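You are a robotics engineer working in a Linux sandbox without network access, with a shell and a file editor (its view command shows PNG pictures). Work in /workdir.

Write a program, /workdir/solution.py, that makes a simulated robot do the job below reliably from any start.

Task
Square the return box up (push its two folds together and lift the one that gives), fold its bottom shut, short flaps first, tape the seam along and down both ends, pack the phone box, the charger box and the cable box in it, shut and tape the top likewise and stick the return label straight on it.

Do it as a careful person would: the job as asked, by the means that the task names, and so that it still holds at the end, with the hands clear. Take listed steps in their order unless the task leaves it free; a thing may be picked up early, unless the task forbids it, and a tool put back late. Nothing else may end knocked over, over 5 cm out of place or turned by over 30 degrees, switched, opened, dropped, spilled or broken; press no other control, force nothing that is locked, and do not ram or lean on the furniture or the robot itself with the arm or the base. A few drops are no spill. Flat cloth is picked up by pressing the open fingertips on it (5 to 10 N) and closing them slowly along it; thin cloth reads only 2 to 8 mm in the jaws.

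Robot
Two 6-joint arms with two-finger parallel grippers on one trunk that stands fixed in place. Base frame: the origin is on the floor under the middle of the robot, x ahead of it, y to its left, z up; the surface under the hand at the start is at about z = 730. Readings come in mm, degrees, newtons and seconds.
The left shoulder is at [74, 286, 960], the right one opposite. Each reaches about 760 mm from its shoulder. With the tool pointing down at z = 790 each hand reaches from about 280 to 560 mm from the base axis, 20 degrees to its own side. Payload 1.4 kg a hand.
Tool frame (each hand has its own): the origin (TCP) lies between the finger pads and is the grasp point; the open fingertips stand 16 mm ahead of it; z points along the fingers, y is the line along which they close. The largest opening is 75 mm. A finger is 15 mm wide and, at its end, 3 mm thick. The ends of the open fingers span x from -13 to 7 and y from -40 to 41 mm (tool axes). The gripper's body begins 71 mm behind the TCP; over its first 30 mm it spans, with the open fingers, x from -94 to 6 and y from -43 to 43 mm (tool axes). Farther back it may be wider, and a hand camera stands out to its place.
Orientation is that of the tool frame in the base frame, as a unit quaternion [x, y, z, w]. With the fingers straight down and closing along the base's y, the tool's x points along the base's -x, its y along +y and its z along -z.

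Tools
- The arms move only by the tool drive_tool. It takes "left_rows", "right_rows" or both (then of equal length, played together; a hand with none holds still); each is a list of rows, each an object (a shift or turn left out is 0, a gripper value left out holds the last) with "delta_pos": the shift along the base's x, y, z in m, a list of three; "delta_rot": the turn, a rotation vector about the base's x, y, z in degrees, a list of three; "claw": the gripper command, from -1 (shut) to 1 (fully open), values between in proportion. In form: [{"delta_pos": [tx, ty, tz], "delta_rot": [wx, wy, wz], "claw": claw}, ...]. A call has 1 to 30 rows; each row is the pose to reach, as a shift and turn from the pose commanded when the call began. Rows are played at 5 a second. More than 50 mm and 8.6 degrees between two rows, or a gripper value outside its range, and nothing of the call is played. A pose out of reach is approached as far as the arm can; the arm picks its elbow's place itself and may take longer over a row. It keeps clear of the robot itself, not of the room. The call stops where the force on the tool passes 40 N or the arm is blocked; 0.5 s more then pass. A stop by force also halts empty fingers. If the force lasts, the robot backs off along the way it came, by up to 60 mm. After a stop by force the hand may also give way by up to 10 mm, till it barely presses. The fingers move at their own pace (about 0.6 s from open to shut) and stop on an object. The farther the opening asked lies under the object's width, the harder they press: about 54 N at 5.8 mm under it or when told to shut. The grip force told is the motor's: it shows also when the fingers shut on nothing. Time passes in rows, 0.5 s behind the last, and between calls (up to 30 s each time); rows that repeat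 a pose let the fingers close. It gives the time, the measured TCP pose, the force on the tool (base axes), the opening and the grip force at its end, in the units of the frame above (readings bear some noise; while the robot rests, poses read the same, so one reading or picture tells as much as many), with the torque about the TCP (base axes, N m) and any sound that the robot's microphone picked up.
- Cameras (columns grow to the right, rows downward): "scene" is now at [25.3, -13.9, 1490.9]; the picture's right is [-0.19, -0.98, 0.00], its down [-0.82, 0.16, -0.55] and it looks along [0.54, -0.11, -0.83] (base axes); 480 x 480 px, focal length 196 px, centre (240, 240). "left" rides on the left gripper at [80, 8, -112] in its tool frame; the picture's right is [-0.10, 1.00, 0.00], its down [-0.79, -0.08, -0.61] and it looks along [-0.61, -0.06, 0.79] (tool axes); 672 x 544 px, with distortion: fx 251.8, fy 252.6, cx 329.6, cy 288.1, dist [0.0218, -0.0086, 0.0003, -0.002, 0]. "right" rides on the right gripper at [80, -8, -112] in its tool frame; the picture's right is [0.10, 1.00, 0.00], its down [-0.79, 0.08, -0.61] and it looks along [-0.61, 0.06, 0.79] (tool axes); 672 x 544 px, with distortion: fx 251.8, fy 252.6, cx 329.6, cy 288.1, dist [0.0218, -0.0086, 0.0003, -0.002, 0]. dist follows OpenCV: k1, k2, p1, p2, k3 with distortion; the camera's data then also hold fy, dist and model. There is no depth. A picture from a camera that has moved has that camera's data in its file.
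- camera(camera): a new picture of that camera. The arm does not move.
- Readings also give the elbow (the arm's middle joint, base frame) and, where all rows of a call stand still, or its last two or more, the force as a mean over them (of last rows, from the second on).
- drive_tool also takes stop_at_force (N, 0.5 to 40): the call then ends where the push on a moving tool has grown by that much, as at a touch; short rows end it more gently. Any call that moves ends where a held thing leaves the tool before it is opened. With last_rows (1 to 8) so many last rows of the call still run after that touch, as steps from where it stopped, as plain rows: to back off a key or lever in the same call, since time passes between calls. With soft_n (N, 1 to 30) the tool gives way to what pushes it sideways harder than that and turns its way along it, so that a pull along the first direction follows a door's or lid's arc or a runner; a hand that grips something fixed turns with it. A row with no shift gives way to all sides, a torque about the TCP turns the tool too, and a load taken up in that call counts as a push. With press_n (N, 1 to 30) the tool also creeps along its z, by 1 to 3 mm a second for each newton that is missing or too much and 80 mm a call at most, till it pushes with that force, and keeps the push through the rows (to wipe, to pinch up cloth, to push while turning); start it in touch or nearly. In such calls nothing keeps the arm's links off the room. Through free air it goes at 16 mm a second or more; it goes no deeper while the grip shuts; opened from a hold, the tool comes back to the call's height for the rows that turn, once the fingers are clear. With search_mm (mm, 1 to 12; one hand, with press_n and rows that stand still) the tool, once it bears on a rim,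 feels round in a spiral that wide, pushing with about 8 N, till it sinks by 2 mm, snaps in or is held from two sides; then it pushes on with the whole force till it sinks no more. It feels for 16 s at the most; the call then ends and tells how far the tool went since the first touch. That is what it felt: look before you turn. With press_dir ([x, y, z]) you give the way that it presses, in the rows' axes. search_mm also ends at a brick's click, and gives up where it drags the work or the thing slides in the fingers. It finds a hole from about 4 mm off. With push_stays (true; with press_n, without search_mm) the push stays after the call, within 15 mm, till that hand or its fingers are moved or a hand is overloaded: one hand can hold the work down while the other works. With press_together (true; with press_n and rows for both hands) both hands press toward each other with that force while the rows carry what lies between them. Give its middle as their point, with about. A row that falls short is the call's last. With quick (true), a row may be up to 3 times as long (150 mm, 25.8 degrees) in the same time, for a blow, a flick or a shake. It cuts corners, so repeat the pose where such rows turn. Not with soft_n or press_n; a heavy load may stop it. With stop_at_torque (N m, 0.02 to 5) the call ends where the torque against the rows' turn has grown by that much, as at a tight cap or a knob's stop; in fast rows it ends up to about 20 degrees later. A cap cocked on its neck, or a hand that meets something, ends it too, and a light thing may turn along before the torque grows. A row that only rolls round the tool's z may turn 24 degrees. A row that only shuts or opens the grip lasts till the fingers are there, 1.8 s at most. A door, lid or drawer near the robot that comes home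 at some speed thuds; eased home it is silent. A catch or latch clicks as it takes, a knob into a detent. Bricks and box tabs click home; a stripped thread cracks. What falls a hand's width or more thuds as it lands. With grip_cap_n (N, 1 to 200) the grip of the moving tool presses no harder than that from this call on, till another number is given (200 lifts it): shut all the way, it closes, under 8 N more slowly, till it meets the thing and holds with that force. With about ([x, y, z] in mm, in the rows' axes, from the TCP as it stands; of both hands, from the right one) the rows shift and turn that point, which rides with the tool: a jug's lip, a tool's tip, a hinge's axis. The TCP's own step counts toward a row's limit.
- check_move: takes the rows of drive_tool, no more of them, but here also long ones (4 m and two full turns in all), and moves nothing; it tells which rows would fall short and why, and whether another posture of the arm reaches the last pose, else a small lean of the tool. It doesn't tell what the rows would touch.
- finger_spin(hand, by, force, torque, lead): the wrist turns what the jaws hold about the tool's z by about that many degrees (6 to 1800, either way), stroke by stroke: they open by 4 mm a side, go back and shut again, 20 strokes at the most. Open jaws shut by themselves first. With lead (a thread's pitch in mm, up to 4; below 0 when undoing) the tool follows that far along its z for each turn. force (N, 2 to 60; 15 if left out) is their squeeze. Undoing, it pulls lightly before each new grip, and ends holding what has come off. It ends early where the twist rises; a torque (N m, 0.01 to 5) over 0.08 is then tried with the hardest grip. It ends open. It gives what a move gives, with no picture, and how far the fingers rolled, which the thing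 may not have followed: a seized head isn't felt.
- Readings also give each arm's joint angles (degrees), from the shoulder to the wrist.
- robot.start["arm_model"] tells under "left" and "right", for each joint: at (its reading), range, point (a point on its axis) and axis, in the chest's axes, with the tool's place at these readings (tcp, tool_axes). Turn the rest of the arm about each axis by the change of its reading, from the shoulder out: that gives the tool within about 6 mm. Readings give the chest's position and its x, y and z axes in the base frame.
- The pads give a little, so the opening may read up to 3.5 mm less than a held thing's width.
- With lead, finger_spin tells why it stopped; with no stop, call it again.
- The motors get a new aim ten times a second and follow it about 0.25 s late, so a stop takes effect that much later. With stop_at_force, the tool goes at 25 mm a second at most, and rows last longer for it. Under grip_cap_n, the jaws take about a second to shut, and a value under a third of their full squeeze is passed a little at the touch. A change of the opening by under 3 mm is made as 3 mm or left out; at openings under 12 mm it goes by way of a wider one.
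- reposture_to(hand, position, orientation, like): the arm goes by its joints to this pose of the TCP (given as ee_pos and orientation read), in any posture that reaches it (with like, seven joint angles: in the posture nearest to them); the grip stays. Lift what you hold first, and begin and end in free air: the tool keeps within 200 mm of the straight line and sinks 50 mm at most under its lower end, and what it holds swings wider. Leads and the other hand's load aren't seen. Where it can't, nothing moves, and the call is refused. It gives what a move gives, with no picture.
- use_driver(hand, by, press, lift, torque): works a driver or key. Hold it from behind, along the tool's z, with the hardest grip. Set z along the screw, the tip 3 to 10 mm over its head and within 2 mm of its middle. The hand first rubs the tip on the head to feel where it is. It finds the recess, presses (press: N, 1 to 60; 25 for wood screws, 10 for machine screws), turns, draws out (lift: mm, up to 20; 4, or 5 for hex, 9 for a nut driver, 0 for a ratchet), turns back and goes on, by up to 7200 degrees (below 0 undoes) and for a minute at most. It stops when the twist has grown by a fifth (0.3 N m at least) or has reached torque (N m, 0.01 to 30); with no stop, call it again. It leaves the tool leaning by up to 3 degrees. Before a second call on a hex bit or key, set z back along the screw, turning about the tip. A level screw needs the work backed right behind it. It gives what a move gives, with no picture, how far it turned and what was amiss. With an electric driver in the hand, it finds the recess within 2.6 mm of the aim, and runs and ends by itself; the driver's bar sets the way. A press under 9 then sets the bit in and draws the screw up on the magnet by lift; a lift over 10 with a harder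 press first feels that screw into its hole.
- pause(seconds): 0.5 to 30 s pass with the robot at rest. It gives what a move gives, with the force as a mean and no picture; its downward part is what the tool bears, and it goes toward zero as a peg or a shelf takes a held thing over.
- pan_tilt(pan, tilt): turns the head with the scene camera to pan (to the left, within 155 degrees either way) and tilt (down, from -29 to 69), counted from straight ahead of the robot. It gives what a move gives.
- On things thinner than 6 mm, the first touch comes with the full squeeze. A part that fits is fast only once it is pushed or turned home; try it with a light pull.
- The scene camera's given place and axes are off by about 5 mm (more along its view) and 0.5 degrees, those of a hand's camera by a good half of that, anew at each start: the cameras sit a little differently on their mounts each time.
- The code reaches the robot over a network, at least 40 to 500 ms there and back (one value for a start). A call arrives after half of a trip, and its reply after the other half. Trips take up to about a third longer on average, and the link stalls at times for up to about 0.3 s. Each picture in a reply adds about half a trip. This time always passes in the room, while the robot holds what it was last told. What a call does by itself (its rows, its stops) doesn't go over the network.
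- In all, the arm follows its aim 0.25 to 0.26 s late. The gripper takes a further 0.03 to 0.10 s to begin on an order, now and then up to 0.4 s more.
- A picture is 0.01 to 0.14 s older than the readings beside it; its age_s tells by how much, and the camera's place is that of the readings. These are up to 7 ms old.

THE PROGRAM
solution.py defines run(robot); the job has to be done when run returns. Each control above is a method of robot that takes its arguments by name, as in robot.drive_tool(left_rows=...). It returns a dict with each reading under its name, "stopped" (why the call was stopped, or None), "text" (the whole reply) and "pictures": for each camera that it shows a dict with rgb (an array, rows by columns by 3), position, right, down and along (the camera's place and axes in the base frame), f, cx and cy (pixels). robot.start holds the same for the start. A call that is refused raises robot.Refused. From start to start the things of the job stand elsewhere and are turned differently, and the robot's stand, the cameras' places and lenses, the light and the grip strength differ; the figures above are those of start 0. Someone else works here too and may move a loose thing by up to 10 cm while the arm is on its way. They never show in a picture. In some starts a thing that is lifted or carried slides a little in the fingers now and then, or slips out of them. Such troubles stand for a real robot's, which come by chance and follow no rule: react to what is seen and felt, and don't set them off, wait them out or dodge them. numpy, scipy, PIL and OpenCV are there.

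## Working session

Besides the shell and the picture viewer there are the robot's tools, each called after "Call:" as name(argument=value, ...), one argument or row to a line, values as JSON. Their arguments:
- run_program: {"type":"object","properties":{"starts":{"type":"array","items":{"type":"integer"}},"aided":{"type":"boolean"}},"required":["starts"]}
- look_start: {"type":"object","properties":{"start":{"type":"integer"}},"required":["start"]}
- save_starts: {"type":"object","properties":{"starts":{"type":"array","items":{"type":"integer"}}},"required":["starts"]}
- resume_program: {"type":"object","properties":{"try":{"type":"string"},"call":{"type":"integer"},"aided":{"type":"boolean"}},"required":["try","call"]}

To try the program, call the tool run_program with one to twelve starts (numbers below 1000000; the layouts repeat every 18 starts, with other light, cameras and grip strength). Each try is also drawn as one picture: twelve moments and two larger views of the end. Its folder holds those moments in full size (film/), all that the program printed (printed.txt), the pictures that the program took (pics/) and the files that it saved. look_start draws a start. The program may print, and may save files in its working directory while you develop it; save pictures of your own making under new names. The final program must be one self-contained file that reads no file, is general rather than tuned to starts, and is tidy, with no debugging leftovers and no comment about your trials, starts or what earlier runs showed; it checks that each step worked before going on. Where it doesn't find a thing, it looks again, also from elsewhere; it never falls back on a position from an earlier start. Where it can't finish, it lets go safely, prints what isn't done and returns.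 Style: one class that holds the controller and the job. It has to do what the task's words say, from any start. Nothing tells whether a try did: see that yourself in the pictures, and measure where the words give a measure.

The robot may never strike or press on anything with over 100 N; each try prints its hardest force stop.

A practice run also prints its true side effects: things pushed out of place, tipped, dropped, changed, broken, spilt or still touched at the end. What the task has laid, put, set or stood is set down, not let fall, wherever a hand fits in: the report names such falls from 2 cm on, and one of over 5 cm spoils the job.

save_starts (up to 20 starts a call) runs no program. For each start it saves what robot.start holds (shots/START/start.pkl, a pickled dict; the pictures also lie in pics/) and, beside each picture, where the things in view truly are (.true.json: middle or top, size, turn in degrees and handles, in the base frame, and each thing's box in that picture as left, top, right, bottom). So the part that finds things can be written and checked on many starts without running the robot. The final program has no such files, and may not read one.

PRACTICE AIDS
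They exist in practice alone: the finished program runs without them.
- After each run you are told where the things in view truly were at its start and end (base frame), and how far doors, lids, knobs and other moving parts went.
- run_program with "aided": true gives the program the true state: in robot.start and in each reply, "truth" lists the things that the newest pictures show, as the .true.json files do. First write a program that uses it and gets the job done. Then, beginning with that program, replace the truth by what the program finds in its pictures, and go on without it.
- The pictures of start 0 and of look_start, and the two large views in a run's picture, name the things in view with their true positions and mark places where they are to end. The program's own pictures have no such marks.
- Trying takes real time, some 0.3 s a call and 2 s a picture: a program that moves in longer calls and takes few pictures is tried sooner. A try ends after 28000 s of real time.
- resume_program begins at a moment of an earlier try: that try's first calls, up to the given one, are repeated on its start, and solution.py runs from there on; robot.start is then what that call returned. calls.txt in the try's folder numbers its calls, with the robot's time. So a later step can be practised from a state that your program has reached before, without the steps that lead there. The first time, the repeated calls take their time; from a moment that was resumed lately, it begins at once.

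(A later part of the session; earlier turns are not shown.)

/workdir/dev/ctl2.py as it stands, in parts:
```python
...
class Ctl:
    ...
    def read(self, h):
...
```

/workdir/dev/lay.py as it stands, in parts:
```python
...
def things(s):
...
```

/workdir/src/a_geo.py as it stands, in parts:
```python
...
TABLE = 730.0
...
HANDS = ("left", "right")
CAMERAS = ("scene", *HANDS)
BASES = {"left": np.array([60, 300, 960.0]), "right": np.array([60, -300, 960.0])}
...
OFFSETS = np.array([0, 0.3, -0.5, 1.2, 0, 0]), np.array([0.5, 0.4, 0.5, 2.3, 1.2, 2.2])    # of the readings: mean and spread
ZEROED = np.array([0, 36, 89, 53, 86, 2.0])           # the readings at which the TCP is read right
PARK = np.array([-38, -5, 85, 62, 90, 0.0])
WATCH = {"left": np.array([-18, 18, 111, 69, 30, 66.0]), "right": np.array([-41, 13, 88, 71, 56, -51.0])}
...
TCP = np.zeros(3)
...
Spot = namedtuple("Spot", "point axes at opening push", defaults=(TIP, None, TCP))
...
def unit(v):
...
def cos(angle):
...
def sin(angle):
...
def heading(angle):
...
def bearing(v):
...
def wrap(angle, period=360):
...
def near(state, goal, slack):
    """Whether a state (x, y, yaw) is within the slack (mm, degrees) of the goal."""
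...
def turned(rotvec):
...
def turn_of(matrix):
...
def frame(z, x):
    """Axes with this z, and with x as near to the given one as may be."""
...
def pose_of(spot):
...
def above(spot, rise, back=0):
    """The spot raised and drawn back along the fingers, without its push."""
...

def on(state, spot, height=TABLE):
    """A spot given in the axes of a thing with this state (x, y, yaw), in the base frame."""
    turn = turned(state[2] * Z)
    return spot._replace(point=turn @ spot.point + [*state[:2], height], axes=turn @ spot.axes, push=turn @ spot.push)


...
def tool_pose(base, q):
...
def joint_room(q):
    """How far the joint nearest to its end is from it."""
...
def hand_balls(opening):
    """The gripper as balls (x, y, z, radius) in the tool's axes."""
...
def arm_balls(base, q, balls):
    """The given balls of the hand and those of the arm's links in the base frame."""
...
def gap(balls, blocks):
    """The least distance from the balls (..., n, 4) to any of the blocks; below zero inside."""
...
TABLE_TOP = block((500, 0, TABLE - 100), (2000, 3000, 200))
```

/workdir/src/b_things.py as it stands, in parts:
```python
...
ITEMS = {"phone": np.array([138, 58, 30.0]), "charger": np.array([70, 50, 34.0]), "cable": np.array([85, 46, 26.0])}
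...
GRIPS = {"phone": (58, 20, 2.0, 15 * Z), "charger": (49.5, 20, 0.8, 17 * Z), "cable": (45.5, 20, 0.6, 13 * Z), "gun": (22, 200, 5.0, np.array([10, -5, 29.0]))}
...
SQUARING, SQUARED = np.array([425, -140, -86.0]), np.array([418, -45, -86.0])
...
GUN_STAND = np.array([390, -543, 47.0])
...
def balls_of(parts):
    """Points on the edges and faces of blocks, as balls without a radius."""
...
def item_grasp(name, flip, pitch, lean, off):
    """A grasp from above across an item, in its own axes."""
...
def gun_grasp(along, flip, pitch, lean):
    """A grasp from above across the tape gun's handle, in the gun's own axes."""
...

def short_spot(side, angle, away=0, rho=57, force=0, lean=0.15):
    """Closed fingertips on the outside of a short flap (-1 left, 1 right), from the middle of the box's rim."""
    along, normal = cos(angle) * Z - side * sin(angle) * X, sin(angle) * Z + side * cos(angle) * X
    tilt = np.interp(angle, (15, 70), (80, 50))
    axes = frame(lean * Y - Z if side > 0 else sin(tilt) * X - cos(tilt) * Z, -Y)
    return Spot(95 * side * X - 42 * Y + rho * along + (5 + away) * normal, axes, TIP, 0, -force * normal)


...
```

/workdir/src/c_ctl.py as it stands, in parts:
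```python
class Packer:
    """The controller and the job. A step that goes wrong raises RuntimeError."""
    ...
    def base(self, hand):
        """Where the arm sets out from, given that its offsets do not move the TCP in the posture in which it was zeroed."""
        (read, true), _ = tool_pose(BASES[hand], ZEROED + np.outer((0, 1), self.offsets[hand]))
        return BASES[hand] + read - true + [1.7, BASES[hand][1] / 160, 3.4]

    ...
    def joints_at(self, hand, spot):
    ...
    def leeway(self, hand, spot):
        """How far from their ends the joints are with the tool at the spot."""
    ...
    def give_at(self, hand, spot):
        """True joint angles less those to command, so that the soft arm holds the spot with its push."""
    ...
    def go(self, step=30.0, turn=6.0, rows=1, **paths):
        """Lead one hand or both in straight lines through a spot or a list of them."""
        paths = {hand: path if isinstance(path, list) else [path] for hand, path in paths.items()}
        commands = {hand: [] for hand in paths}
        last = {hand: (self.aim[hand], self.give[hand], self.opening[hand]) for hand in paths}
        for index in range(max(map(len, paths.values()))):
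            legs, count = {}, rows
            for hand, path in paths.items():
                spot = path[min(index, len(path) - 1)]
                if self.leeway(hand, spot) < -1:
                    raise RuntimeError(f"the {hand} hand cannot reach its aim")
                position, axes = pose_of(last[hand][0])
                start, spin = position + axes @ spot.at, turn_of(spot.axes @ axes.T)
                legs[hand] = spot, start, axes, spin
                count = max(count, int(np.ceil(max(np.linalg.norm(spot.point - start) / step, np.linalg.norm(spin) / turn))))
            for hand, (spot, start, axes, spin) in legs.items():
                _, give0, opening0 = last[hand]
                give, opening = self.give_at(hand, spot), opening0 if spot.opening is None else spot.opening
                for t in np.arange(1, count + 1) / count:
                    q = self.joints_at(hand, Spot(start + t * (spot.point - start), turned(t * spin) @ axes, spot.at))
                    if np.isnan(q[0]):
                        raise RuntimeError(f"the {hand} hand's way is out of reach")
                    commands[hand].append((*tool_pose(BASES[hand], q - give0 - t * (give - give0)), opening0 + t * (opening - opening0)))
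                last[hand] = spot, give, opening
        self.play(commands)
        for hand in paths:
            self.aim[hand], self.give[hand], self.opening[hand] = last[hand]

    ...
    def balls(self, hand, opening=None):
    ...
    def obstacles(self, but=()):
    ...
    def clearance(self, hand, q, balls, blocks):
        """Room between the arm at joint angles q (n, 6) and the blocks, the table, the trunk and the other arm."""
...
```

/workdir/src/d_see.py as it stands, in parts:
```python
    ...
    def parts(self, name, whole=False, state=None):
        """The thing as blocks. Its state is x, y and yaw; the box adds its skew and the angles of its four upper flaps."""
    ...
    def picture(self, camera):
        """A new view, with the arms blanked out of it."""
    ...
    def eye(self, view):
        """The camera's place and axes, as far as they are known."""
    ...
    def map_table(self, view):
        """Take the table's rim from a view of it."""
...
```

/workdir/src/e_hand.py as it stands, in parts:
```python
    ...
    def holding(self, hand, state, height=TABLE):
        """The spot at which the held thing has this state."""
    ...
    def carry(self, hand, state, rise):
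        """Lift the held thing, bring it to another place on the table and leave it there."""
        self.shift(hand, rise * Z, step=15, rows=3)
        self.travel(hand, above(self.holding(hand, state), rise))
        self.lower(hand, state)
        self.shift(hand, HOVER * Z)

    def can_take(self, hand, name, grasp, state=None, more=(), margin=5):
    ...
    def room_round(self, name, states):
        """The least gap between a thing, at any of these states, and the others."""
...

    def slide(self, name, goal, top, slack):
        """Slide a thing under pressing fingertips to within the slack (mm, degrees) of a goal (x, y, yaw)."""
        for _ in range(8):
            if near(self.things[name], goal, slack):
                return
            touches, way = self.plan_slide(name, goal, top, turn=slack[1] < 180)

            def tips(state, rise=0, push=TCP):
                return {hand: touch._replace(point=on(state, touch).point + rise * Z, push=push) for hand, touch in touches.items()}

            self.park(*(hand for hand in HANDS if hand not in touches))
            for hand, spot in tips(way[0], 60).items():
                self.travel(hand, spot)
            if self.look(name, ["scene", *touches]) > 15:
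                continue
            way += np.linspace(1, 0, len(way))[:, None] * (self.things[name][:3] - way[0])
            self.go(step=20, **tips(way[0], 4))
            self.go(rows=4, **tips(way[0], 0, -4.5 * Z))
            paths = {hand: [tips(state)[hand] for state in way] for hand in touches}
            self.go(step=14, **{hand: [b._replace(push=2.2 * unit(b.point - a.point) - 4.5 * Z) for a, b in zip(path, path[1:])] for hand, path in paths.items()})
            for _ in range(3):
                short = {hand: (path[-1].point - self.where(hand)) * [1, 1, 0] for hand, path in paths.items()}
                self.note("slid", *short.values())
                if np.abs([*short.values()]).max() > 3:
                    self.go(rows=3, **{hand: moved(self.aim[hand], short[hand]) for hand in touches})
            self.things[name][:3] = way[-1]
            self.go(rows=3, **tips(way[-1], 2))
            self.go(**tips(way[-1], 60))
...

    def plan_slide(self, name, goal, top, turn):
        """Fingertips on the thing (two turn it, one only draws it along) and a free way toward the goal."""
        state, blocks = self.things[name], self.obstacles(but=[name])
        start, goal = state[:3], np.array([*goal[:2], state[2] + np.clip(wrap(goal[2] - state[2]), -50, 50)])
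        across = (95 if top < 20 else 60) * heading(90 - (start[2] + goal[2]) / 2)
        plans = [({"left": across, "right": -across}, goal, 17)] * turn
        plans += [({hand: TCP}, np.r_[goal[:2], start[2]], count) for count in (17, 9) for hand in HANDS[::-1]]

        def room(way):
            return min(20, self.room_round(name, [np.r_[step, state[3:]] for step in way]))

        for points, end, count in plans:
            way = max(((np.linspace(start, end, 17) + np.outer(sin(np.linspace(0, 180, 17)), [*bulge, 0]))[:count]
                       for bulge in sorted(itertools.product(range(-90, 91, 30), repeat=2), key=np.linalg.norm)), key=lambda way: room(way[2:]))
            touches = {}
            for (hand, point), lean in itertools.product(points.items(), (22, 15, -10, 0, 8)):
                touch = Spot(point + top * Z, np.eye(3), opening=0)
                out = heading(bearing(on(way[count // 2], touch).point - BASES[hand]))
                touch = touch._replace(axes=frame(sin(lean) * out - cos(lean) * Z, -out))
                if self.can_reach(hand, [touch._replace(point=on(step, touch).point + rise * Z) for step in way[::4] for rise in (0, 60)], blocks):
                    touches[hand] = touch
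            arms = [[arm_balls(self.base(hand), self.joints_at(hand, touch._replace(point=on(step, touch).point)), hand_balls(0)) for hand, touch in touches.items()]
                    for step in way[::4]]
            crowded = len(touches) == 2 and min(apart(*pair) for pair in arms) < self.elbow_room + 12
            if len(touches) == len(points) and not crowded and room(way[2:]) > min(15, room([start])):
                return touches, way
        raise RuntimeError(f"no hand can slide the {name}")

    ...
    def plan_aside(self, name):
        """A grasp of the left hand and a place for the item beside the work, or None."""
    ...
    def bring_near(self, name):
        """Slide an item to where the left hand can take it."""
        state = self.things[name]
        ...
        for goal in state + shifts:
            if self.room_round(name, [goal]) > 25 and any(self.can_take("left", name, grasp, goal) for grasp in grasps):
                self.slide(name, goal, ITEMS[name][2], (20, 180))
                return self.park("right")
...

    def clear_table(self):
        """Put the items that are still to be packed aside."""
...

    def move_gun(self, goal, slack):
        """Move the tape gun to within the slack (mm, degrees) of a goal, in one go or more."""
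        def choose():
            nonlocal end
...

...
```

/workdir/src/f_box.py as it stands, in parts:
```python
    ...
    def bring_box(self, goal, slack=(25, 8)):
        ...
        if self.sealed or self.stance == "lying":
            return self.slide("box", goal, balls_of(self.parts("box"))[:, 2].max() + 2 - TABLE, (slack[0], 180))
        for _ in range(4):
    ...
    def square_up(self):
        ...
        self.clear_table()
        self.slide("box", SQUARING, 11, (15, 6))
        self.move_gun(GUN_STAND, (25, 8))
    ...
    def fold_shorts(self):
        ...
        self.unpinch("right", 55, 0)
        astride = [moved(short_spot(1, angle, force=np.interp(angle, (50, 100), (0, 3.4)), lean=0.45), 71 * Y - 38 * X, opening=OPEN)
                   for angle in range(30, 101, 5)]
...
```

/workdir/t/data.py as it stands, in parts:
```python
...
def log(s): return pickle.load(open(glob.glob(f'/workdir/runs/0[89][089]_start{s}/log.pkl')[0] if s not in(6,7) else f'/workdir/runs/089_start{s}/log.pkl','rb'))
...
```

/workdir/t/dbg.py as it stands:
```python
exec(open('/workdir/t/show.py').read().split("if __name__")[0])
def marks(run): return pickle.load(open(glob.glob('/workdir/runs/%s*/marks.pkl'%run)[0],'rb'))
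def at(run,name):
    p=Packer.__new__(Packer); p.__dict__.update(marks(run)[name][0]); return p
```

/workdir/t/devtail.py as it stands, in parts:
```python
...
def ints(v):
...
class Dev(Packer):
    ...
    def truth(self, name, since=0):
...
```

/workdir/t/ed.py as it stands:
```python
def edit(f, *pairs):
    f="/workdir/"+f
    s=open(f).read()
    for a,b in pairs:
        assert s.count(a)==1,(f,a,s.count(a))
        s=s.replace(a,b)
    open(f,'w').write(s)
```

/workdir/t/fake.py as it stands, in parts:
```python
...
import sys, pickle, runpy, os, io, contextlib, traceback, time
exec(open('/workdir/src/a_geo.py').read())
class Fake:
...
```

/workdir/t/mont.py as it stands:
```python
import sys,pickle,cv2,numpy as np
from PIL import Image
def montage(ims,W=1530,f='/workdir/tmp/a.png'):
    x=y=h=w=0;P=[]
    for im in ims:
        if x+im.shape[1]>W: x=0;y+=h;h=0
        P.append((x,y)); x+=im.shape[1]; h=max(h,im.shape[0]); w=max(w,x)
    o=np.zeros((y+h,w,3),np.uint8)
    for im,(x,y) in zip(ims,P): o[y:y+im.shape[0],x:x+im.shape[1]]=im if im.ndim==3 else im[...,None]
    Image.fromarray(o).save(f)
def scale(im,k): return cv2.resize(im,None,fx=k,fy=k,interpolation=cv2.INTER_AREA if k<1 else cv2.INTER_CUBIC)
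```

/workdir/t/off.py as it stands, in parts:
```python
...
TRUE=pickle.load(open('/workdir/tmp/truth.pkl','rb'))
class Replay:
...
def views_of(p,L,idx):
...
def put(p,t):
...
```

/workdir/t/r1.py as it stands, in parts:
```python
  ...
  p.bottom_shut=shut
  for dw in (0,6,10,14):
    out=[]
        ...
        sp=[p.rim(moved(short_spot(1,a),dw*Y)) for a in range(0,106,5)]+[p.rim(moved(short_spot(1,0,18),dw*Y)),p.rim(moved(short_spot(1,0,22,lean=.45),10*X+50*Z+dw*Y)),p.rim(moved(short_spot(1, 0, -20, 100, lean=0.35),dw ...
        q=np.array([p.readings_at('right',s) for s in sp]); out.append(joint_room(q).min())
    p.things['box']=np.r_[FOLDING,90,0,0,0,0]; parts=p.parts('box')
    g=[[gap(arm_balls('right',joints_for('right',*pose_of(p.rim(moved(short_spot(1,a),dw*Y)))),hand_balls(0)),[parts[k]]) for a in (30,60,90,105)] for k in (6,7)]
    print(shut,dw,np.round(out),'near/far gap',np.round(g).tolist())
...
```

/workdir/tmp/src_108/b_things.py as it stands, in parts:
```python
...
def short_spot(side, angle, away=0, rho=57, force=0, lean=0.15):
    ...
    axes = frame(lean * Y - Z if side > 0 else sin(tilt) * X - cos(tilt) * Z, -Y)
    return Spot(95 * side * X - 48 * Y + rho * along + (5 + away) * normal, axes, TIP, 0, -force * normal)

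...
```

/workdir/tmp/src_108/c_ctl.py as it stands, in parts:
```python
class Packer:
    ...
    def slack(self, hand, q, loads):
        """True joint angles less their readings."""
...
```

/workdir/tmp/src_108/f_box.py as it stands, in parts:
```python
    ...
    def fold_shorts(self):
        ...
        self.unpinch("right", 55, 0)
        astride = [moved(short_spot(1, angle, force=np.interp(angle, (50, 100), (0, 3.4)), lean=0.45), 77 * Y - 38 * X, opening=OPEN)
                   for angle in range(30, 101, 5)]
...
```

```bash
cd /workdir; cat > t/e1.py <<'E'
from ed import edit
edit('src/a_geo.py',
('''ZEROED = np.array([0, 36, 89, 53, 86, 2.0])           # the readings at which the TCP is read right
''','''ZEROED = np.array([0, 36, 89, 53, 86, 2.0])           # the posture in which the offsets do not move the TCP
ZERO_ERROR = {"left": np.array([1.7, 1.9, 3.4]), "right": np.array([1.7, -1.9, 3.4])}
'''),
('''def on(state, spot, height=TABLE):''','''def stride(start, goal):
    """The shift and the turn that lead from one spot to another."""
    position, axes = pose_of(start)
    return goal.point - position - axes @ goal.at, turn_of(goal.axes @ axes.T)


def line(start, goal, count):
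    """So many spots on the straight way from one spot to another."""
    shift, spin = stride(start, goal)
    return [Spot(goal.point - rest * shift, turned(-rest * spin) @ goal.axes, goal.at) for rest in np.arange(count)[::-1] / count]


def on(state, spot, height=TABLE):'''))
s=open('src/c_ctl.py').read()
a,b=s.index('            legs, count = {}, rows'),s.index('                last[hand] = spot, give, opening')
s=s[:a]+'''            goals = {hand: path[min(index, len(path) - 1)] for hand, path in paths.items()}
            strides = np.linalg.norm([stride(last[hand][0], spot) for hand, spot in goals.items()], axis=-1)
            count = max(rows, int(np.ceil((strides / [step, turn]).max())))
            for hand, spot in goals.items():
                start, give0, opening0 = last[hand]
                way = [self.joints_at(hand, between) for between in line(start, spot, count)]
                if np.isnan(way).any() or self.leeway(hand, spot) < -1:
                    raise RuntimeError(f"the {hand} hand cannot reach its aim")
                give, opening = self.give_at(hand, spot), opening0 if spot.opening is None else spot.opening
                for t, q in zip(np.arange(1, count + 1) / count, way):
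                    commands[hand].append((*tool_pose(BASES[hand], q - give0 - t * (give - give0)), opening0 + t * (opening - opening0)))
'''+s[b:]
open('src/c_ctl.py','w').write(s)
edit('src/c_ctl.py',
('''        """Where the arm sets out from, given that its offsets do not move the TCP in the posture in which it was zeroed."""''',
'''        """Where an arm with these offsets must be mounted to move as this one does."""'''),
('''[1.7, BASES[hand][1] / 160, 3.4]''','''ZERO_ERROR[hand]'''))
edit('src/e_hand.py',
('''        self.travel(hand, above(self.holding(hand, state), rise))
''','''        goal = above(self.holding(hand, state), rise)
        way = np.array([self.joints_at(hand, spot) for spot in line(self.aim[hand], goal, 20)])
        if joint_room(way - self.offsets[hand]).min() > 3 and self.clearance(hand, way, self.balls(hand), self.obstacles()).min() > 12:
            self.go(**{hand: goal})
        else:
            self.travel(hand, goal)
'''),
('''    def slide(self, name, goal, top, slack):
        """Slide a thing under pressing fingertips to within the slack (mm, degrees) of a goal (x, y, yaw)."""
''','''    def weight(self, name):
        return GRIPS[name][2] if name in GRIPS else 1.2 + sum(self.weight(item) for item in ITEMS if item not in self.things)

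    def slide(self, name, goal, slack):
        """Slide a thing under pressing fingertips to within the slack (mm, degrees) of a goal (x, y, yaw)."""
        press, drag = 2.5 + 1.7 * self.weight(name), 1 + self.weight(name)
'''),
('''self.plan_slide(name, goal, top, turn=''','''self.plan_slide(name, goal, turn='''),
('''tips(way[0], 0, -4.5 * Z)''','''tips(way[0], 0, -press * Z)'''),
('''2.2 * unit(b.point - a.point) - 4.5 * Z''','''drag * unit(b.point - a.point) - press * Z'''),
('''    def plan_slide(self, name, goal, top, turn):''','''    def plan_slide(self, name, goal, turn):'''),
('''        across = (95 if top < 20 else 60) * heading(90 - (start[2] + goal[2]) / 2)
''','''        top, across = balls_of(self.parts(name, whole=True))[:, 2].max() - TABLE + 2 * (name == "box"), 95 * heading(90 - (start[2] + goal[2]) / 2)
'''),
('''(22, 15, -10, 0, 8)''','''(50, 40, 30, 22, 15, -10, 0, 8)'''),
('''goal, ITEMS[name][2], (20, 180))''','''goal, (20, 180))'''))
edit('src/f_box.py',
('''self.slide("box", goal, balls_of(self.parts("box"))[:, 2].max() + 2 - TABLE, (slack[0], 180))''','''self.slide("box", goal, (slack[0], 180))'''),
('''SQUARING, 11, (15, 6)''','''SQUARING, (15, 6)'''))
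s=open('src/e_hand.py').read()
a=s.index('    def move_gun(self')
s=s[:a]+'''    def plan_gun(self, goal):
        """A grasp of the right hand and the place, at the goal or on the way to it, to which it can carry the tape gun; or None."""
        state = self.things["gun"]
        options = sorted(itertools.product(range(-60, -130, -12), range(-15, -46, -5), (0, -6, 6, -12, 12)), key=lambda option: np.abs(option) @ [1, 0.4, 2])
        grasps = [gun_grasp(-48, 0, pitch, 0) for pitch in (12, 0, 24)] + [gun_grasp(along, 180, pitch, lean) for along, pitch, lean in options]
        grasps = [grasp for grasp in grasps if self.can_take("right", "gun", grasp)]
        ends = [state + part * np.r_[goal[:2] - state[:2], wrap(goal[2] - state[2])] for part in (1, 0.85, 0.7, 0.5)]
        return next(((grasp, end) for end in ends for grasp in grasps if self.can_take("right", "gun", grasp, end)), None)

    def move_gun(self, goal, slack):
        """Move the tape gun to within the slack (mm, degrees) of a goal, in one go or more."""
        def choose():
            nonlocal plan
            plan = self.plan_gun(goal)
            if not plan:
                raise RuntimeError("the tape gun is out of reach")
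            return "right", plan[0]

        for _ in range(5):
            if near(self.things["gun"], goal, slack):
                return
            plan = self.plan_gun(goal)
            if plan:
                self.take("gun", choose)
                self.carry("right", plan[1], 22)
                self.look("gun", ["right"])
            else:
                self.homes.setdefault("gun", self.things["gun"].copy())
                self.slide("gun", goal, (25, 180))
        raise RuntimeError("the tape gun is not in its place")
'''
open('src/e_hand.py','w').write(s)
E
PYTHONPATH=t python3 t/e1.py; cat > t/plan.py <<'E'
exec(open('off.py').read())
TRUE[10]['gun']=np.array([558,-683,-5.])
class P(Packer):
    def travel(s,h,spot,**k):
        s.aim[h]=spot
        if s.held[h]: s.say('(detour)')
    def go(s,step=0,rows=0,**k):
        for h,sp in k.items(): s.aim[h]=sp[-1] if isinstance(sp,list) else sp
    def park(s,*a): pass
    def joints(s,h): return PARK
    def look(s,*a): return 0
    def miss(s,h): return TCP
    def where(s,h): return s.aim[h].point
    def say(s,*a): s.text+=' '.join(map(str,a))+' '
    def grip(s,h,o,force=0): return GRIPS[s.cur][0]
    def take(s,name,choose):
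        s.cur=name; h,g=Packer.take(s,name,choose)
        if name=='gun': s.say('g[%d %s]'%(g.point[0],turn_of(g.axes@frame(-Z,X*np.sign(g.axes[0,0])).T).round().astype(int)[:2]))
        return h,g
    def lower(s,h,st,*a):  s.say(s.cur[:2],*np.int32(st),';'); Packer.lower(s,h,st,*a)
    def plan_slide(s,n,g,turn):
        touches,way=Packer.plan_slide(s,n,g,turn); s.say('slide',n,len(way),*['%s%.0f'%(h[0],np.degrees(np.arccos(-t.axes[2,2]))) for h,t in touches.items()],';'); return touches,way
rng=np.random.default_rng(int(sys.argv[3]) if len(sys.argv)>3 else 0); shove=len(sys.argv)>2 and sys.argv[2]=='shove'
for s in eval(sys.argv[1]):
    L=log(s); p=P(Replay(L)); p.text=''; p.at_rest=True; p.aim={h:Spot(TCP,np.eye(3)) for h in HANDS}; P.joints=Packer.joints; v,=views_of(p,L,[0]); P.joints=lambda s,h:PARK; p.map_table(v); put(p,TRUE[s]); t=time.time()
    p.offsets={h:rng.normal(*OFFSETS) for h in HANDS}; what=''
    while shove:
        n=rng.choice(['phone','charger','cable','gun','box']); st=p.things[n].copy(); st[:3]+=rng.uniform(50,100)*heading(rng.uniform(0,360))+rng.uniform(-12,12)*Z
        if p.room_round(n,[st])>10 and gap(np.array([[*st[:2],TABLE,0]]),[p.table])<1: p.things[n]=st; what='%s->%s'%(n,st[:3].round().astype(int)); break
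    try:
        p.clear_table(); p.slide('box',SQUARING,(15,6))
        home=p.things['gun'].copy(); p.move_gun(GUN_STAND,(25,8)); p.things.pop('box'); p.move_gun(home,(20,10))
        if not shove: print(s,p.text,'t%.0f'%(time.time()-t),flush=True)
    except RuntimeError as e: print(s,what,p.text,'ERR',e,flush=True)
E
cd t; (OMP_NUM_THREADS=1 python3 plan.py 'range(9)' > ../tmp/pa.txt 2>&1 &); OMP_NUM_THREADS=1 python3 plan.py 'range(9,18)'; sleep 5; cat ../tmp/pa.txt
```

```text
9 ph 330 210 0 ; (detour) ch 465 210 90 ; (detour) ca 345 300 0 ; slide box 17 l22 r8 ; g[-60 [  0 -15]] gu 390 -543 47 ; g[-60 [  0 -15]] gu 526 -542 5 ;  t7
10 ph 330 210 0 ; ch 465 210 90 ; ca 555 225 90 ; slide box 17 l40 r8 ; g[-60 [  0 -25]] gu 390 -543 47 ; g[-60 [  0 -25]] gu 558 -683 -5 ;  t6
11 ph 330 210 0 ; ch 465 210 90 ; ca 555 225 270 ; slide box 17 l30 r8 ; g[-60 [  0 -15]] gu 390 -543 47 ; g[-60 [  0 -15]] gu 507 -592 -2 ;  t7
12 ph 330 210 180 ; ch 465 210 90 ; ca 555 225 90 ; slide box 17 l50 r8 ; g[-60 [  0 -20]] gu 390 -543 47 ; g[-60 [  0 -20]] gu 545 -623 9 ;  t7
13 ph 330 210 180 ; ch 465 210 90 ; ca 555 225 90 ; slide box 17 l30 r8 ; g[-60 [  0 -15]] gu 390 -543 47 ; g[-60 [  0 -15]] gu 467 -580 -14 ;  t7
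14 ph 330 210 180 ; ch 465 210 90 ; ca 555 225 90 ; slide box 17 l40 r8 ; g[-48 [  0 -12]] gu 390 -543 47 ; g[-48 [  0 -12]] gu 508 -627 20 ;  t6
15 ph 330 210 180 ; ch 465 210 90 ; (detour) ca 555 225 270 ; slide box 17 l40 r8 ; slide box 17 l15 r8 ; g[-48 [  0 -12]] gu 390 -543 47 ; g[-48 [  0 -12]] gu 502 -595 35 ;  t7
16 ph 330 210 180 ; ch 480 210 180 ; ca 330 300 0 ; slide box 17 l22 r8 ; g[-60 [  0 -15]] gu 390 -543 47 ; g[-60 [  0 -15]] gu 514 -455 24 ;  t7
17 ph 330 240 90 ; ch 420 210 90 ; ca 525 195 0 ; slide box 17 l50 r8 ; g[-60 [  0 -15]] gu 390 -543 47 ; g[-60 [  0 -15]] gu 429 -562 -5 ;  t6
0 ph 330 210 180 ; ch 465 210 90 ; ca 555 225 90 ; slide box 17 r8 ; g[-60 [  0 -20]] gu 390 -543 47 ; g[-60 [  0 -20]] gu 519 -645 6 ;  t7
1 ph 330 210 180 ; ch 330 300 180 ; slide box 17 l15 r0 ; g[-60 [  0 -15]] gu 390 -543 47 ; g[-60 [  0 -15]] gu 462 -545 -10 ;  t6
2 ch 330 300 60 ; slide box 17 r8 ; slide box 17 l15 r8 ; g[-48 [  0 -12]] gu 390 -543 47 ; g[-48 [  0 -12]] gu 539 -512 33 ;  t6
3 ph 330 210 0 ; ch 465 210 90 ; ca 555 225 90 ; slide box 17 l40 r8 ; g[-60 [  0 -15]] gu 390 -543 47 ; g[-60 [  0 -15]] gu 503 -582 -13 ;  t6
4 ph 330 240 180 ; ch 465 210 270 ; ca 525 285 300 ; slide box 17 l8 r8 ; g[-60 [  0 -15]] gu 390 -543 47 ; g[-60 [  0 -15]] gu 473 -407 5 ;  t8
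5 ph 330 210 180 ; ch 465 210 90 ; slide cable 17 r22 ; ca 555 225 90 ; slide box 17 l50 r8 ; g[-60 [-12 -25]] gu 390 -543 47 ; g[-60 [-12 -25]] gu 530 -660 28 ;  t6
6 (detour) ph 330 210 0 ; ch 465 210 90 ; ca 555 225 270 ; slide box 17 l30 r8 ; g[-48 [  0 -24]] gu 390 -543 47 ; g[-48 [  0 -24]] gu 536 -565 26 ;  t6
7 ph 330 210 180 ; ch 465 210 90 ; (detour) ca 555 225 90 ; slide box 17 l40 r8 ; g[-60 [  0 -15]] gu 390 -543 47 ; g[-60 [  0 -15]] gu 504 -579 -5 ;  t7
8 ph 330 210 180 ; ch 465 210 90 ; ca 555 225 270 ; slide box 17 r8 ; slide box 17 l15 r8 ; g[-60 [  0 -15]] gu 390 -543 47 ; g[-60 [  0 -15]] gu 528 -596 -8 ;  t8
```

```bash
cd /workdir; cat > t/e1.py <<'E'
from ed import edit
edit('src/e_hand.py',
('''        for points, end, count in plans:''','''        for leans, (points, end, count) in itertools.product(((22, 15, -10, 0, 8), (50, 40, 30)), plans):'''),
('''itertools.product(points.items(), (50, 40, 30, 22, 15, -10, 0, 8))''','''itertools.product(points.items(), leans)'''))
E
PYTHONPATH=t python3 t/e1.py; cd t; (OMP_NUM_THREADS=1 timeout 540 python3 plan.py 'list(range(18))*3' shove 1 > ../tmp/pa.txt 2>&1 &); OMP_NUM_THREADS=1 timeout 540 python3 plan.py 'list(range(18))*3' shove 2; sleep 15; cat ../tmp/pa.txt
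```

```text
10 charger->[ 361  -91 -122] ph 330 210 0 ; ch 465 210 90 ;  ERR no hand can slide the cable
```

```bash
cd /workdir/t; cat > r4.py <<'E'
exec(open('/workdir/t/dbg.py').read())
p=at('110_start10','square_up1'); print(p.offsets,{k:v.round() for k,v in p.things.items()})
print(p.plan_aside('cable'))
st=p.things['cable']
rng=np.random.default_rng(0)
for k in range(6):
  if k: p.offsets={h:rng.normal(*OFFSETS) for h in HANDS}
  row=[]
  for lean in (30,40,50,60):
    out=heading(bearing(np.r_[st[:2],0]-BASES['left'])); sp=Spot(np.r_[st[:2],756],frame(sin(lean)*out-cos(lean)*Z,-out),opening=0)
    q=p.joints_at('left',sp); row.append((lean,p.leeway('left',sp).round(),p.leeway('left',above(sp,60)).round(),gap(arm_balls(p.base('left'),q,hand_balls(0)),p.obstacles(but=['cable'])+[TABLE_TOP]).round()))
  print(np.array(row).tolist(), sum(p.can_take('left','cable',item_grasp('cable',f,pi,le,off)) for f in (0,180) for pi in range(-55,56,5) for le in (0,-8,8,-16,16) for off in (0,-12,12,-24,24)), bool(p.plan_aside('cable')))
  try:
    p.slide=lambda n,g,s: print('   goal',g,p.plan_slide(n,g,False)[1][-1]); p.park=lambda *a:0; p.bring_near('cable')
  except RuntimeError as e: print('  ',e)
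E
python3 r4.py
```

```text
{'left': array([-0.04,  0.3 , -0.75, -2.74,  0.24,  0.4 ]), 'right': array([-0.71,  0.31, -0.62,  3.21, -1.95, -1.  ])} {'leaflet': array([ 843., -371.,  -89.]), 'box': array([ 345., -342., -122.,    2.,    0.,    0.,    0.,   -0.]), 'gun': array([ 564., -676.,   -5.]), 'label': array([ 625.,  -77., -107.]), 'charger': array([461., 206.,  90.]), 'cable': array([715.,  57., -21.]), 'phone': array([327., 209.,  -0.])}
None
[[30.0, -99.0, -99.0, nan], [40.0, -99.0, -99.0, nan], [50.0, -99.0, -99.0, nan], [60.0, 29.0, 31.0, -4.0]] 8 False
   no hand can slide the cable
[[30.0, -99.0, -99.0, nan], [40.0, -99.0, -99.0, nan], [50.0, 19.0, 17.0, 19.0], [60.0, 40.0, 41.0, -4.0]] 22 True
   goal [575.14 116.89 -20.9 ] [645.14  86.89 -20.9 ]
[[30.0, -99.0, -99.0, nan], [40.0, -99.0, -99.0, nan], [50.0, 7.0, -2.0, 19.0], [60.0, 36.0, 37.0, -4.0]] 15 True
   no hand can slide the cable
[[30.0, -99.0, -99.0, nan], [40.0, -99.0, -99.0, nan], [50.0, -99.0, -99.0, nan], [60.0, 33.0, 34.0, -4.0]] 13 True
   no hand can slide the cable
[[30.0, -99.0, -99.0, nan], [40.0, -99.0, -99.0, nan], [50.0, 29.0, 27.0, 19.0], [60.0, 47.0, 47.0, -4.0]] 36 True
   goal [575.14  96.89 -20.9 ] [645.14  76.89 -20.9 ]
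[[30.0, -99.0, -99.0, nan], [40.0, -99.0, -99.0, nan], [50.0, -99.0, -99.0, nan], [60.0, 33.0, 34.0, -4.0]] 13 True
   no hand can slide the cable
```

```bash
cd /workdir; cat > t/e1.py <<'E'
from ed import edit
edit('src/e_hand.py',
('''        for leans, (points, end, count) in itertools.product(((22, 15, -10, 0, 8), (50, 40, 30)), plans):''',
'''        upright, stretched = [(lean, 0) for lean in (22, 15, -10, 0, 8)], [*itertools.product((72, 64, 56), (90, -90)), (50, 0), (40, 0), (30, 0)]
        for leans, (points, end, count) in itertools.product((upright, stretched), plans):'''),
('''for (hand, point), lean in itertools''','''for (hand, point), (lean, roll) in itertools'''),
('''frame(sin(lean) * out - cos(lean) * Z, -out))''','''frame(sin(lean) * out - cos(lean) * Z, -out) @ turned(roll * Z))'''))
E
PYTHONPATH=t python3 t/e1.py; cd t; cat >> r4.py <<'E'
p=at('110_start10','square_up1')
for f in (0,180):
  for pi in range(-70,71,5):
    for le in (0,-8,8,-16,16):
      for off in (0,-12,12,-24,24):
        g=item_grasp('cable',f,pi,le,off)
        if p.can_take('left','cable',g): print((f,pi,le,off),round(g.point[2] + abs(g.axes[2, 1]) * 23),end=' ')
E
python3 r4.py | grep -v '^\[\['
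```

```text
{'left': array([-0.04,  0.3 , -0.75, -2.74,  0.24,  0.4 ]), 'right': array([-0.71,  0.31, -0.62,  3.21, -1.95, -1.  ])} {'leaflet': array([ 843., -371.,  -89.]), 'box': array([ 345., -342., -122.,    2.,    0.,    0.,    0.,   -0.]), 'gun': array([ 564., -676.,   -5.]), 'label': array([ 625.,  -77., -107.]), 'charger': array([461., 206.,  90.]), 'cable': array([715.,  57., -21.]), 'phone': array([327., 209.,  -0.])}
None
   goal [555.14 116.89 -20.9 ] [555.14 116.89 -20.9 ]
   goal [575.14 116.89 -20.9 ] [575.14 116.89 -20.9 ]
   goal [555.14  96.89 -20.9 ] [555.14  96.89 -20.9 ]
   goal [555.14 116.89 -20.9 ] [555.14 116.89 -20.9 ]
   goal [575.14  96.89 -20.9 ] [575.14  96.89 -20.9 ]
   goal [555.14 116.89 -20.9 ] [555.14 116.89 -20.9 ]
(180, -55, -8, 12) 22 (180, -55, -8, 24) 22 (180, -55, 8, 12) 22 (180, -55, 8, 24) 22 (180, -55, -16, 12) 30 (180, -55, -16, 24) 30 (180, -55, 16, 12) 30 (180, -55, 16, 24) 30 
```

```bash
cd /workdir; cat > t/s2.py <<'E'


RESUME, LOUD, RETRY, PEEK, STOP = ("110_start14", "crease0"), True, 4, (), None
def script(p):
    p.now = p.robot.start
    for c in CAMERAS: p.picture(c)
    print("truth", ints(p.truth("box")), "mine", ints(p.things["box"]))
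    print(p.now["right_contact_force"], p.now["left_contact_force"], p.where("right"), p.where("left"), p.robot.T.get("return box"))
E
./mk s2
```

```text
1947 solution.py
```

Call:
resume_program(
  try="110_start14",
  call=244,
  aided=true,
)

```text
start 14: the program ran to its end; ended at 461 s after 4 calls; force stops 1, the hardest at 40 N; side effects: wc carton right bottom is still touched; wc carton front bottom is still touched; picture: runs/111_start14/film.png
truly, at the start (base frame, mm): return box middle [478.0, -205.0, 732.0], turned -77.0 degrees; phone box middle [526.0, 166.0, 745.0], turned 179.0 degrees; return box inside top [440.0, -214.0, 803.0], turned -77.0 degrees; charger box middle [485.0, 54.0, 747.0], turned 13.0 degrees; cable box middle [318.0, -13.0, 743.0], turned -121.0 degrees; return label middle [625.0, -10.0, 805.0], turned -90.0 degrees; return box left bottom flap middle [397.0, -198.0, 738.0], turned to 0.0 degrees (shut 90.0, open 0.0); return box front bottom flap middle [399.0, -223.0, 732.0], turned to 0.0 degrees (shut 90.0, open 0.0); return box left wall middle [473.0, -181.0, 738.0], turned to 2.0 degrees (shut 90.0, open 0.0); return box back bottom flap middle [430.0, -360.0, 741.0], turned to 0.0 degrees (shut 90.0, open 0.0); return box back wall middle [509.0, -342.0, 741.0], turned to 178.0 degrees (shut 90.0, open 0.0); return box left top flap middle [548.0, -163.0, 738.0], turned to 0.0 degrees (shut 90.0, open 0.0); return box front top flap middle [557.0, -187.0, 732.0], turned to 0.0 degrees (shut 90.0, open 0.0); return box back top flap middle [589.0, -324.0, 741.0], turned to 0.0 degrees (shut 90.0, open 0.0); label feeder middle [651.0, -10.0, 767.0], turned -90.0 degrees
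truly, at the end (base frame, mm): return box middle [410.0, -211.0, 847.0], turned -63.0 degrees; phone box middle [328.0, 208.0, 745.0], turned -180.0 degrees; return box right bottom flap middle [504.0, -243.0, 919.0], turned to 29.0 degrees (shut 90.0, open 0.0); return box front bottom flap middle [410.0, -212.0, 928.0], turned to -1.3 degrees (shut 90.0, open 0.0); return box right wall middle [514.0, -257.0, 846.0], turned to 97.4 degrees (shut 90.0, open 0.0); return box left bottom flap middle [425.0, -85.0, 925.0], turned to 0.0 degrees (shut 90.0, open 0.0); return box left wall middle [425.0, -85.0, 847.0], turned to 97.4 degrees (shut 90.0, open 0.0); return box back bottom flap middle [529.0, -131.0, 928.0], turned to 0.6 degrees (shut 90.0, open 0.0); return box right top flap middle [514.0, -257.0, 769.0], turned to -0.0 degrees (shut 90.0, open 0.0); return box back wall middle [529.0, -130.0, 847.0], turned to 82.6 degrees (shut 90.0, open 0.0); return box front top flap middle [409.0, -211.0, 765.0], turned to -1.3 degrees (shut 90.0, open 0.0); return box left top flap middle [425.0, -84.0, 770.0], turned to 0.0 degrees (shut 90.0, open 0.0); red tape gun middle [386.0, -546.0, 759.0], turned 46.0 degrees; label feeder middle [651.0, -10.0, 767.0], turned -90.0 degrees; box leaflet middle [827.0, -315.0, 863.0], turned -92.0 degrees
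truly, parts that move: return box left bottom flap turns from 90 (shut) to 0 (open) degrees: 0 at the start, 0 to 0 on the way, 0 at the end; return box front bottom flap turns from 90 (shut) to 0 (open) degrees: 0 at the start, -1.3 to 0.5 on the way, -1.3 at the end; return box left wall turns from 90 (shut) to 0 (open) degrees: 2 at the start, 2 to 135 on the way, 97.4 at the end; return box back bottom flap turns from 90 (shut) to 0 (open) degrees: 0 at the start, -28.3 to 8.1 on the way, 0.6 at the end; return box back wall turns from 90 (shut) to 0 (open) degrees: 178 at the start, 45 to 178 on the way, 82.6 at the end; return box left top flap turns from 90 (shut) to 0 (open) degrees: 0 at the start, 0 to 0 on the way, 0 at the end; return box front top flap turns from 90 (shut) to 0 (open) degrees: 0 at the start, -1.3 to 3.3 on the way, -1.3 at the end; return box back top flap turns from 90 (shut) to 0 (open) degrees: 0 at the start, 0 to 1.8 on the way, 1.8 at the end
truth 472 -169 -62 97 0 29 -1 1 mine 480 -195 -64 80 -1 0 4 1
[1.0, -4.9, 10.7] [-3.3, 3.9, 0.5] [ 488.  -267.7  905.9] [ 397.1 -182.   937.2] {'name': 'return box', 'centre': [410.0, -211.0, 847.0], 'size': [190.0, 91.0, 4.0], 'yaw': -63.0, 'tilt': 90, 'foot_top_z': [801.0, 893.0], 'n': 239}
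end 239 t460 cpu 1 pics 3 13:06:24 13:14:41
```

```bash
cd /workdir; ls runs/111_start14/pics; cd t; python3 - <<'E'
import cv2,glob,numpy as np
from mont import *
ims=[]
for f in sorted(glob.glob('/workdir/runs/111_start14/pics/*.png'))[-3:]:
    im=cv2.imread(f)[...,::-1]
    ims.append(scale(np.ascontiguousarray(im[170:320,180:330]),3.6) if 'scene' in f else np.ascontiguousarray(im[::-1,::-1][:,100:580]))
montage(ims)
E
```

```text
285_scene.json
285_scene.png
286_left.json
286_left.png
287_right.json
287_right.png
```

View /workdir/tmp/a.png

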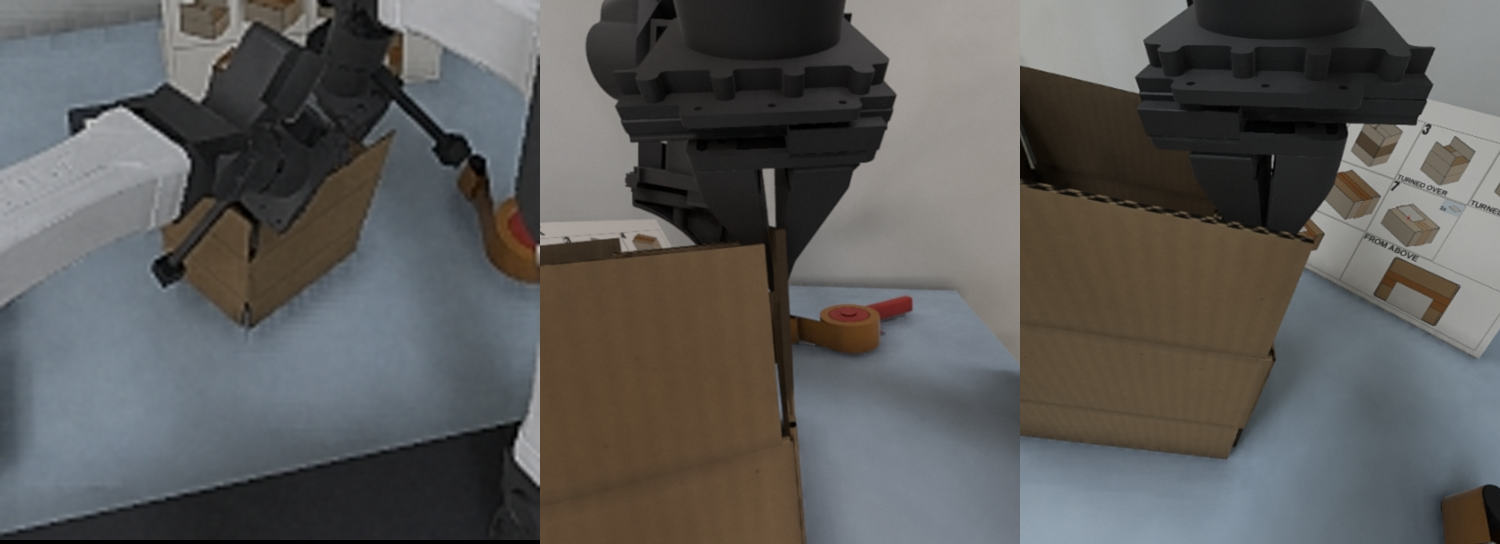

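```bash
cd /workdir; cat > t/e1.py <<'E'
from ed import edit
edit('src/b_things.py',('95 * side * X - 42 * Y','95 * side * X - 48 * Y'),
('force=0, lean=0.15):','force=0, lean=None):'),
('''    tilt = np.interp(angle, (15, 70), (80, 50))
''','''    tilt, lean = np.interp(angle, (15, 70), (80, 50)), lean or np.interp(angle, (25, 80), (0.15, 0.03))
'''))
edit('src/f_box.py',('71 * Y - 38 * X','77 * Y - 38 * X'))
E
PYTHONPATH=t python3 t/e1.py; cd t; sed -i "s/joints_for('right',\*pose_of(\(p.rim(moved(short_spot(1,a),dw\*Y))\)))/p.joints_at('right',\1)/; s/arm_balls('right'/arm_balls(p.base('right')/; s/p.readings_at/p.joints_at/g; s/(0,6,10,14)/(0,)/; /^print('left'/d" r1.py; python3 r1.py
```

```text
[ 477.27 -197.33  -63.35   80.01    0.44   -0.76    2.21   -0.18]
False 0 [12.  8. 15. 12. 11.  7. 15.] near/far gap [[10.0, 10.0, 11.0, 10.0], [74.0, 52.0, 34.0, 30.0]]
True 0 [27. 24. 30. 28. 27. 24. 30.] near/far gap [[10.0, 10.0, 11.0, 10.0], [74.0, 52.0, 34.0, 30.0]]
```

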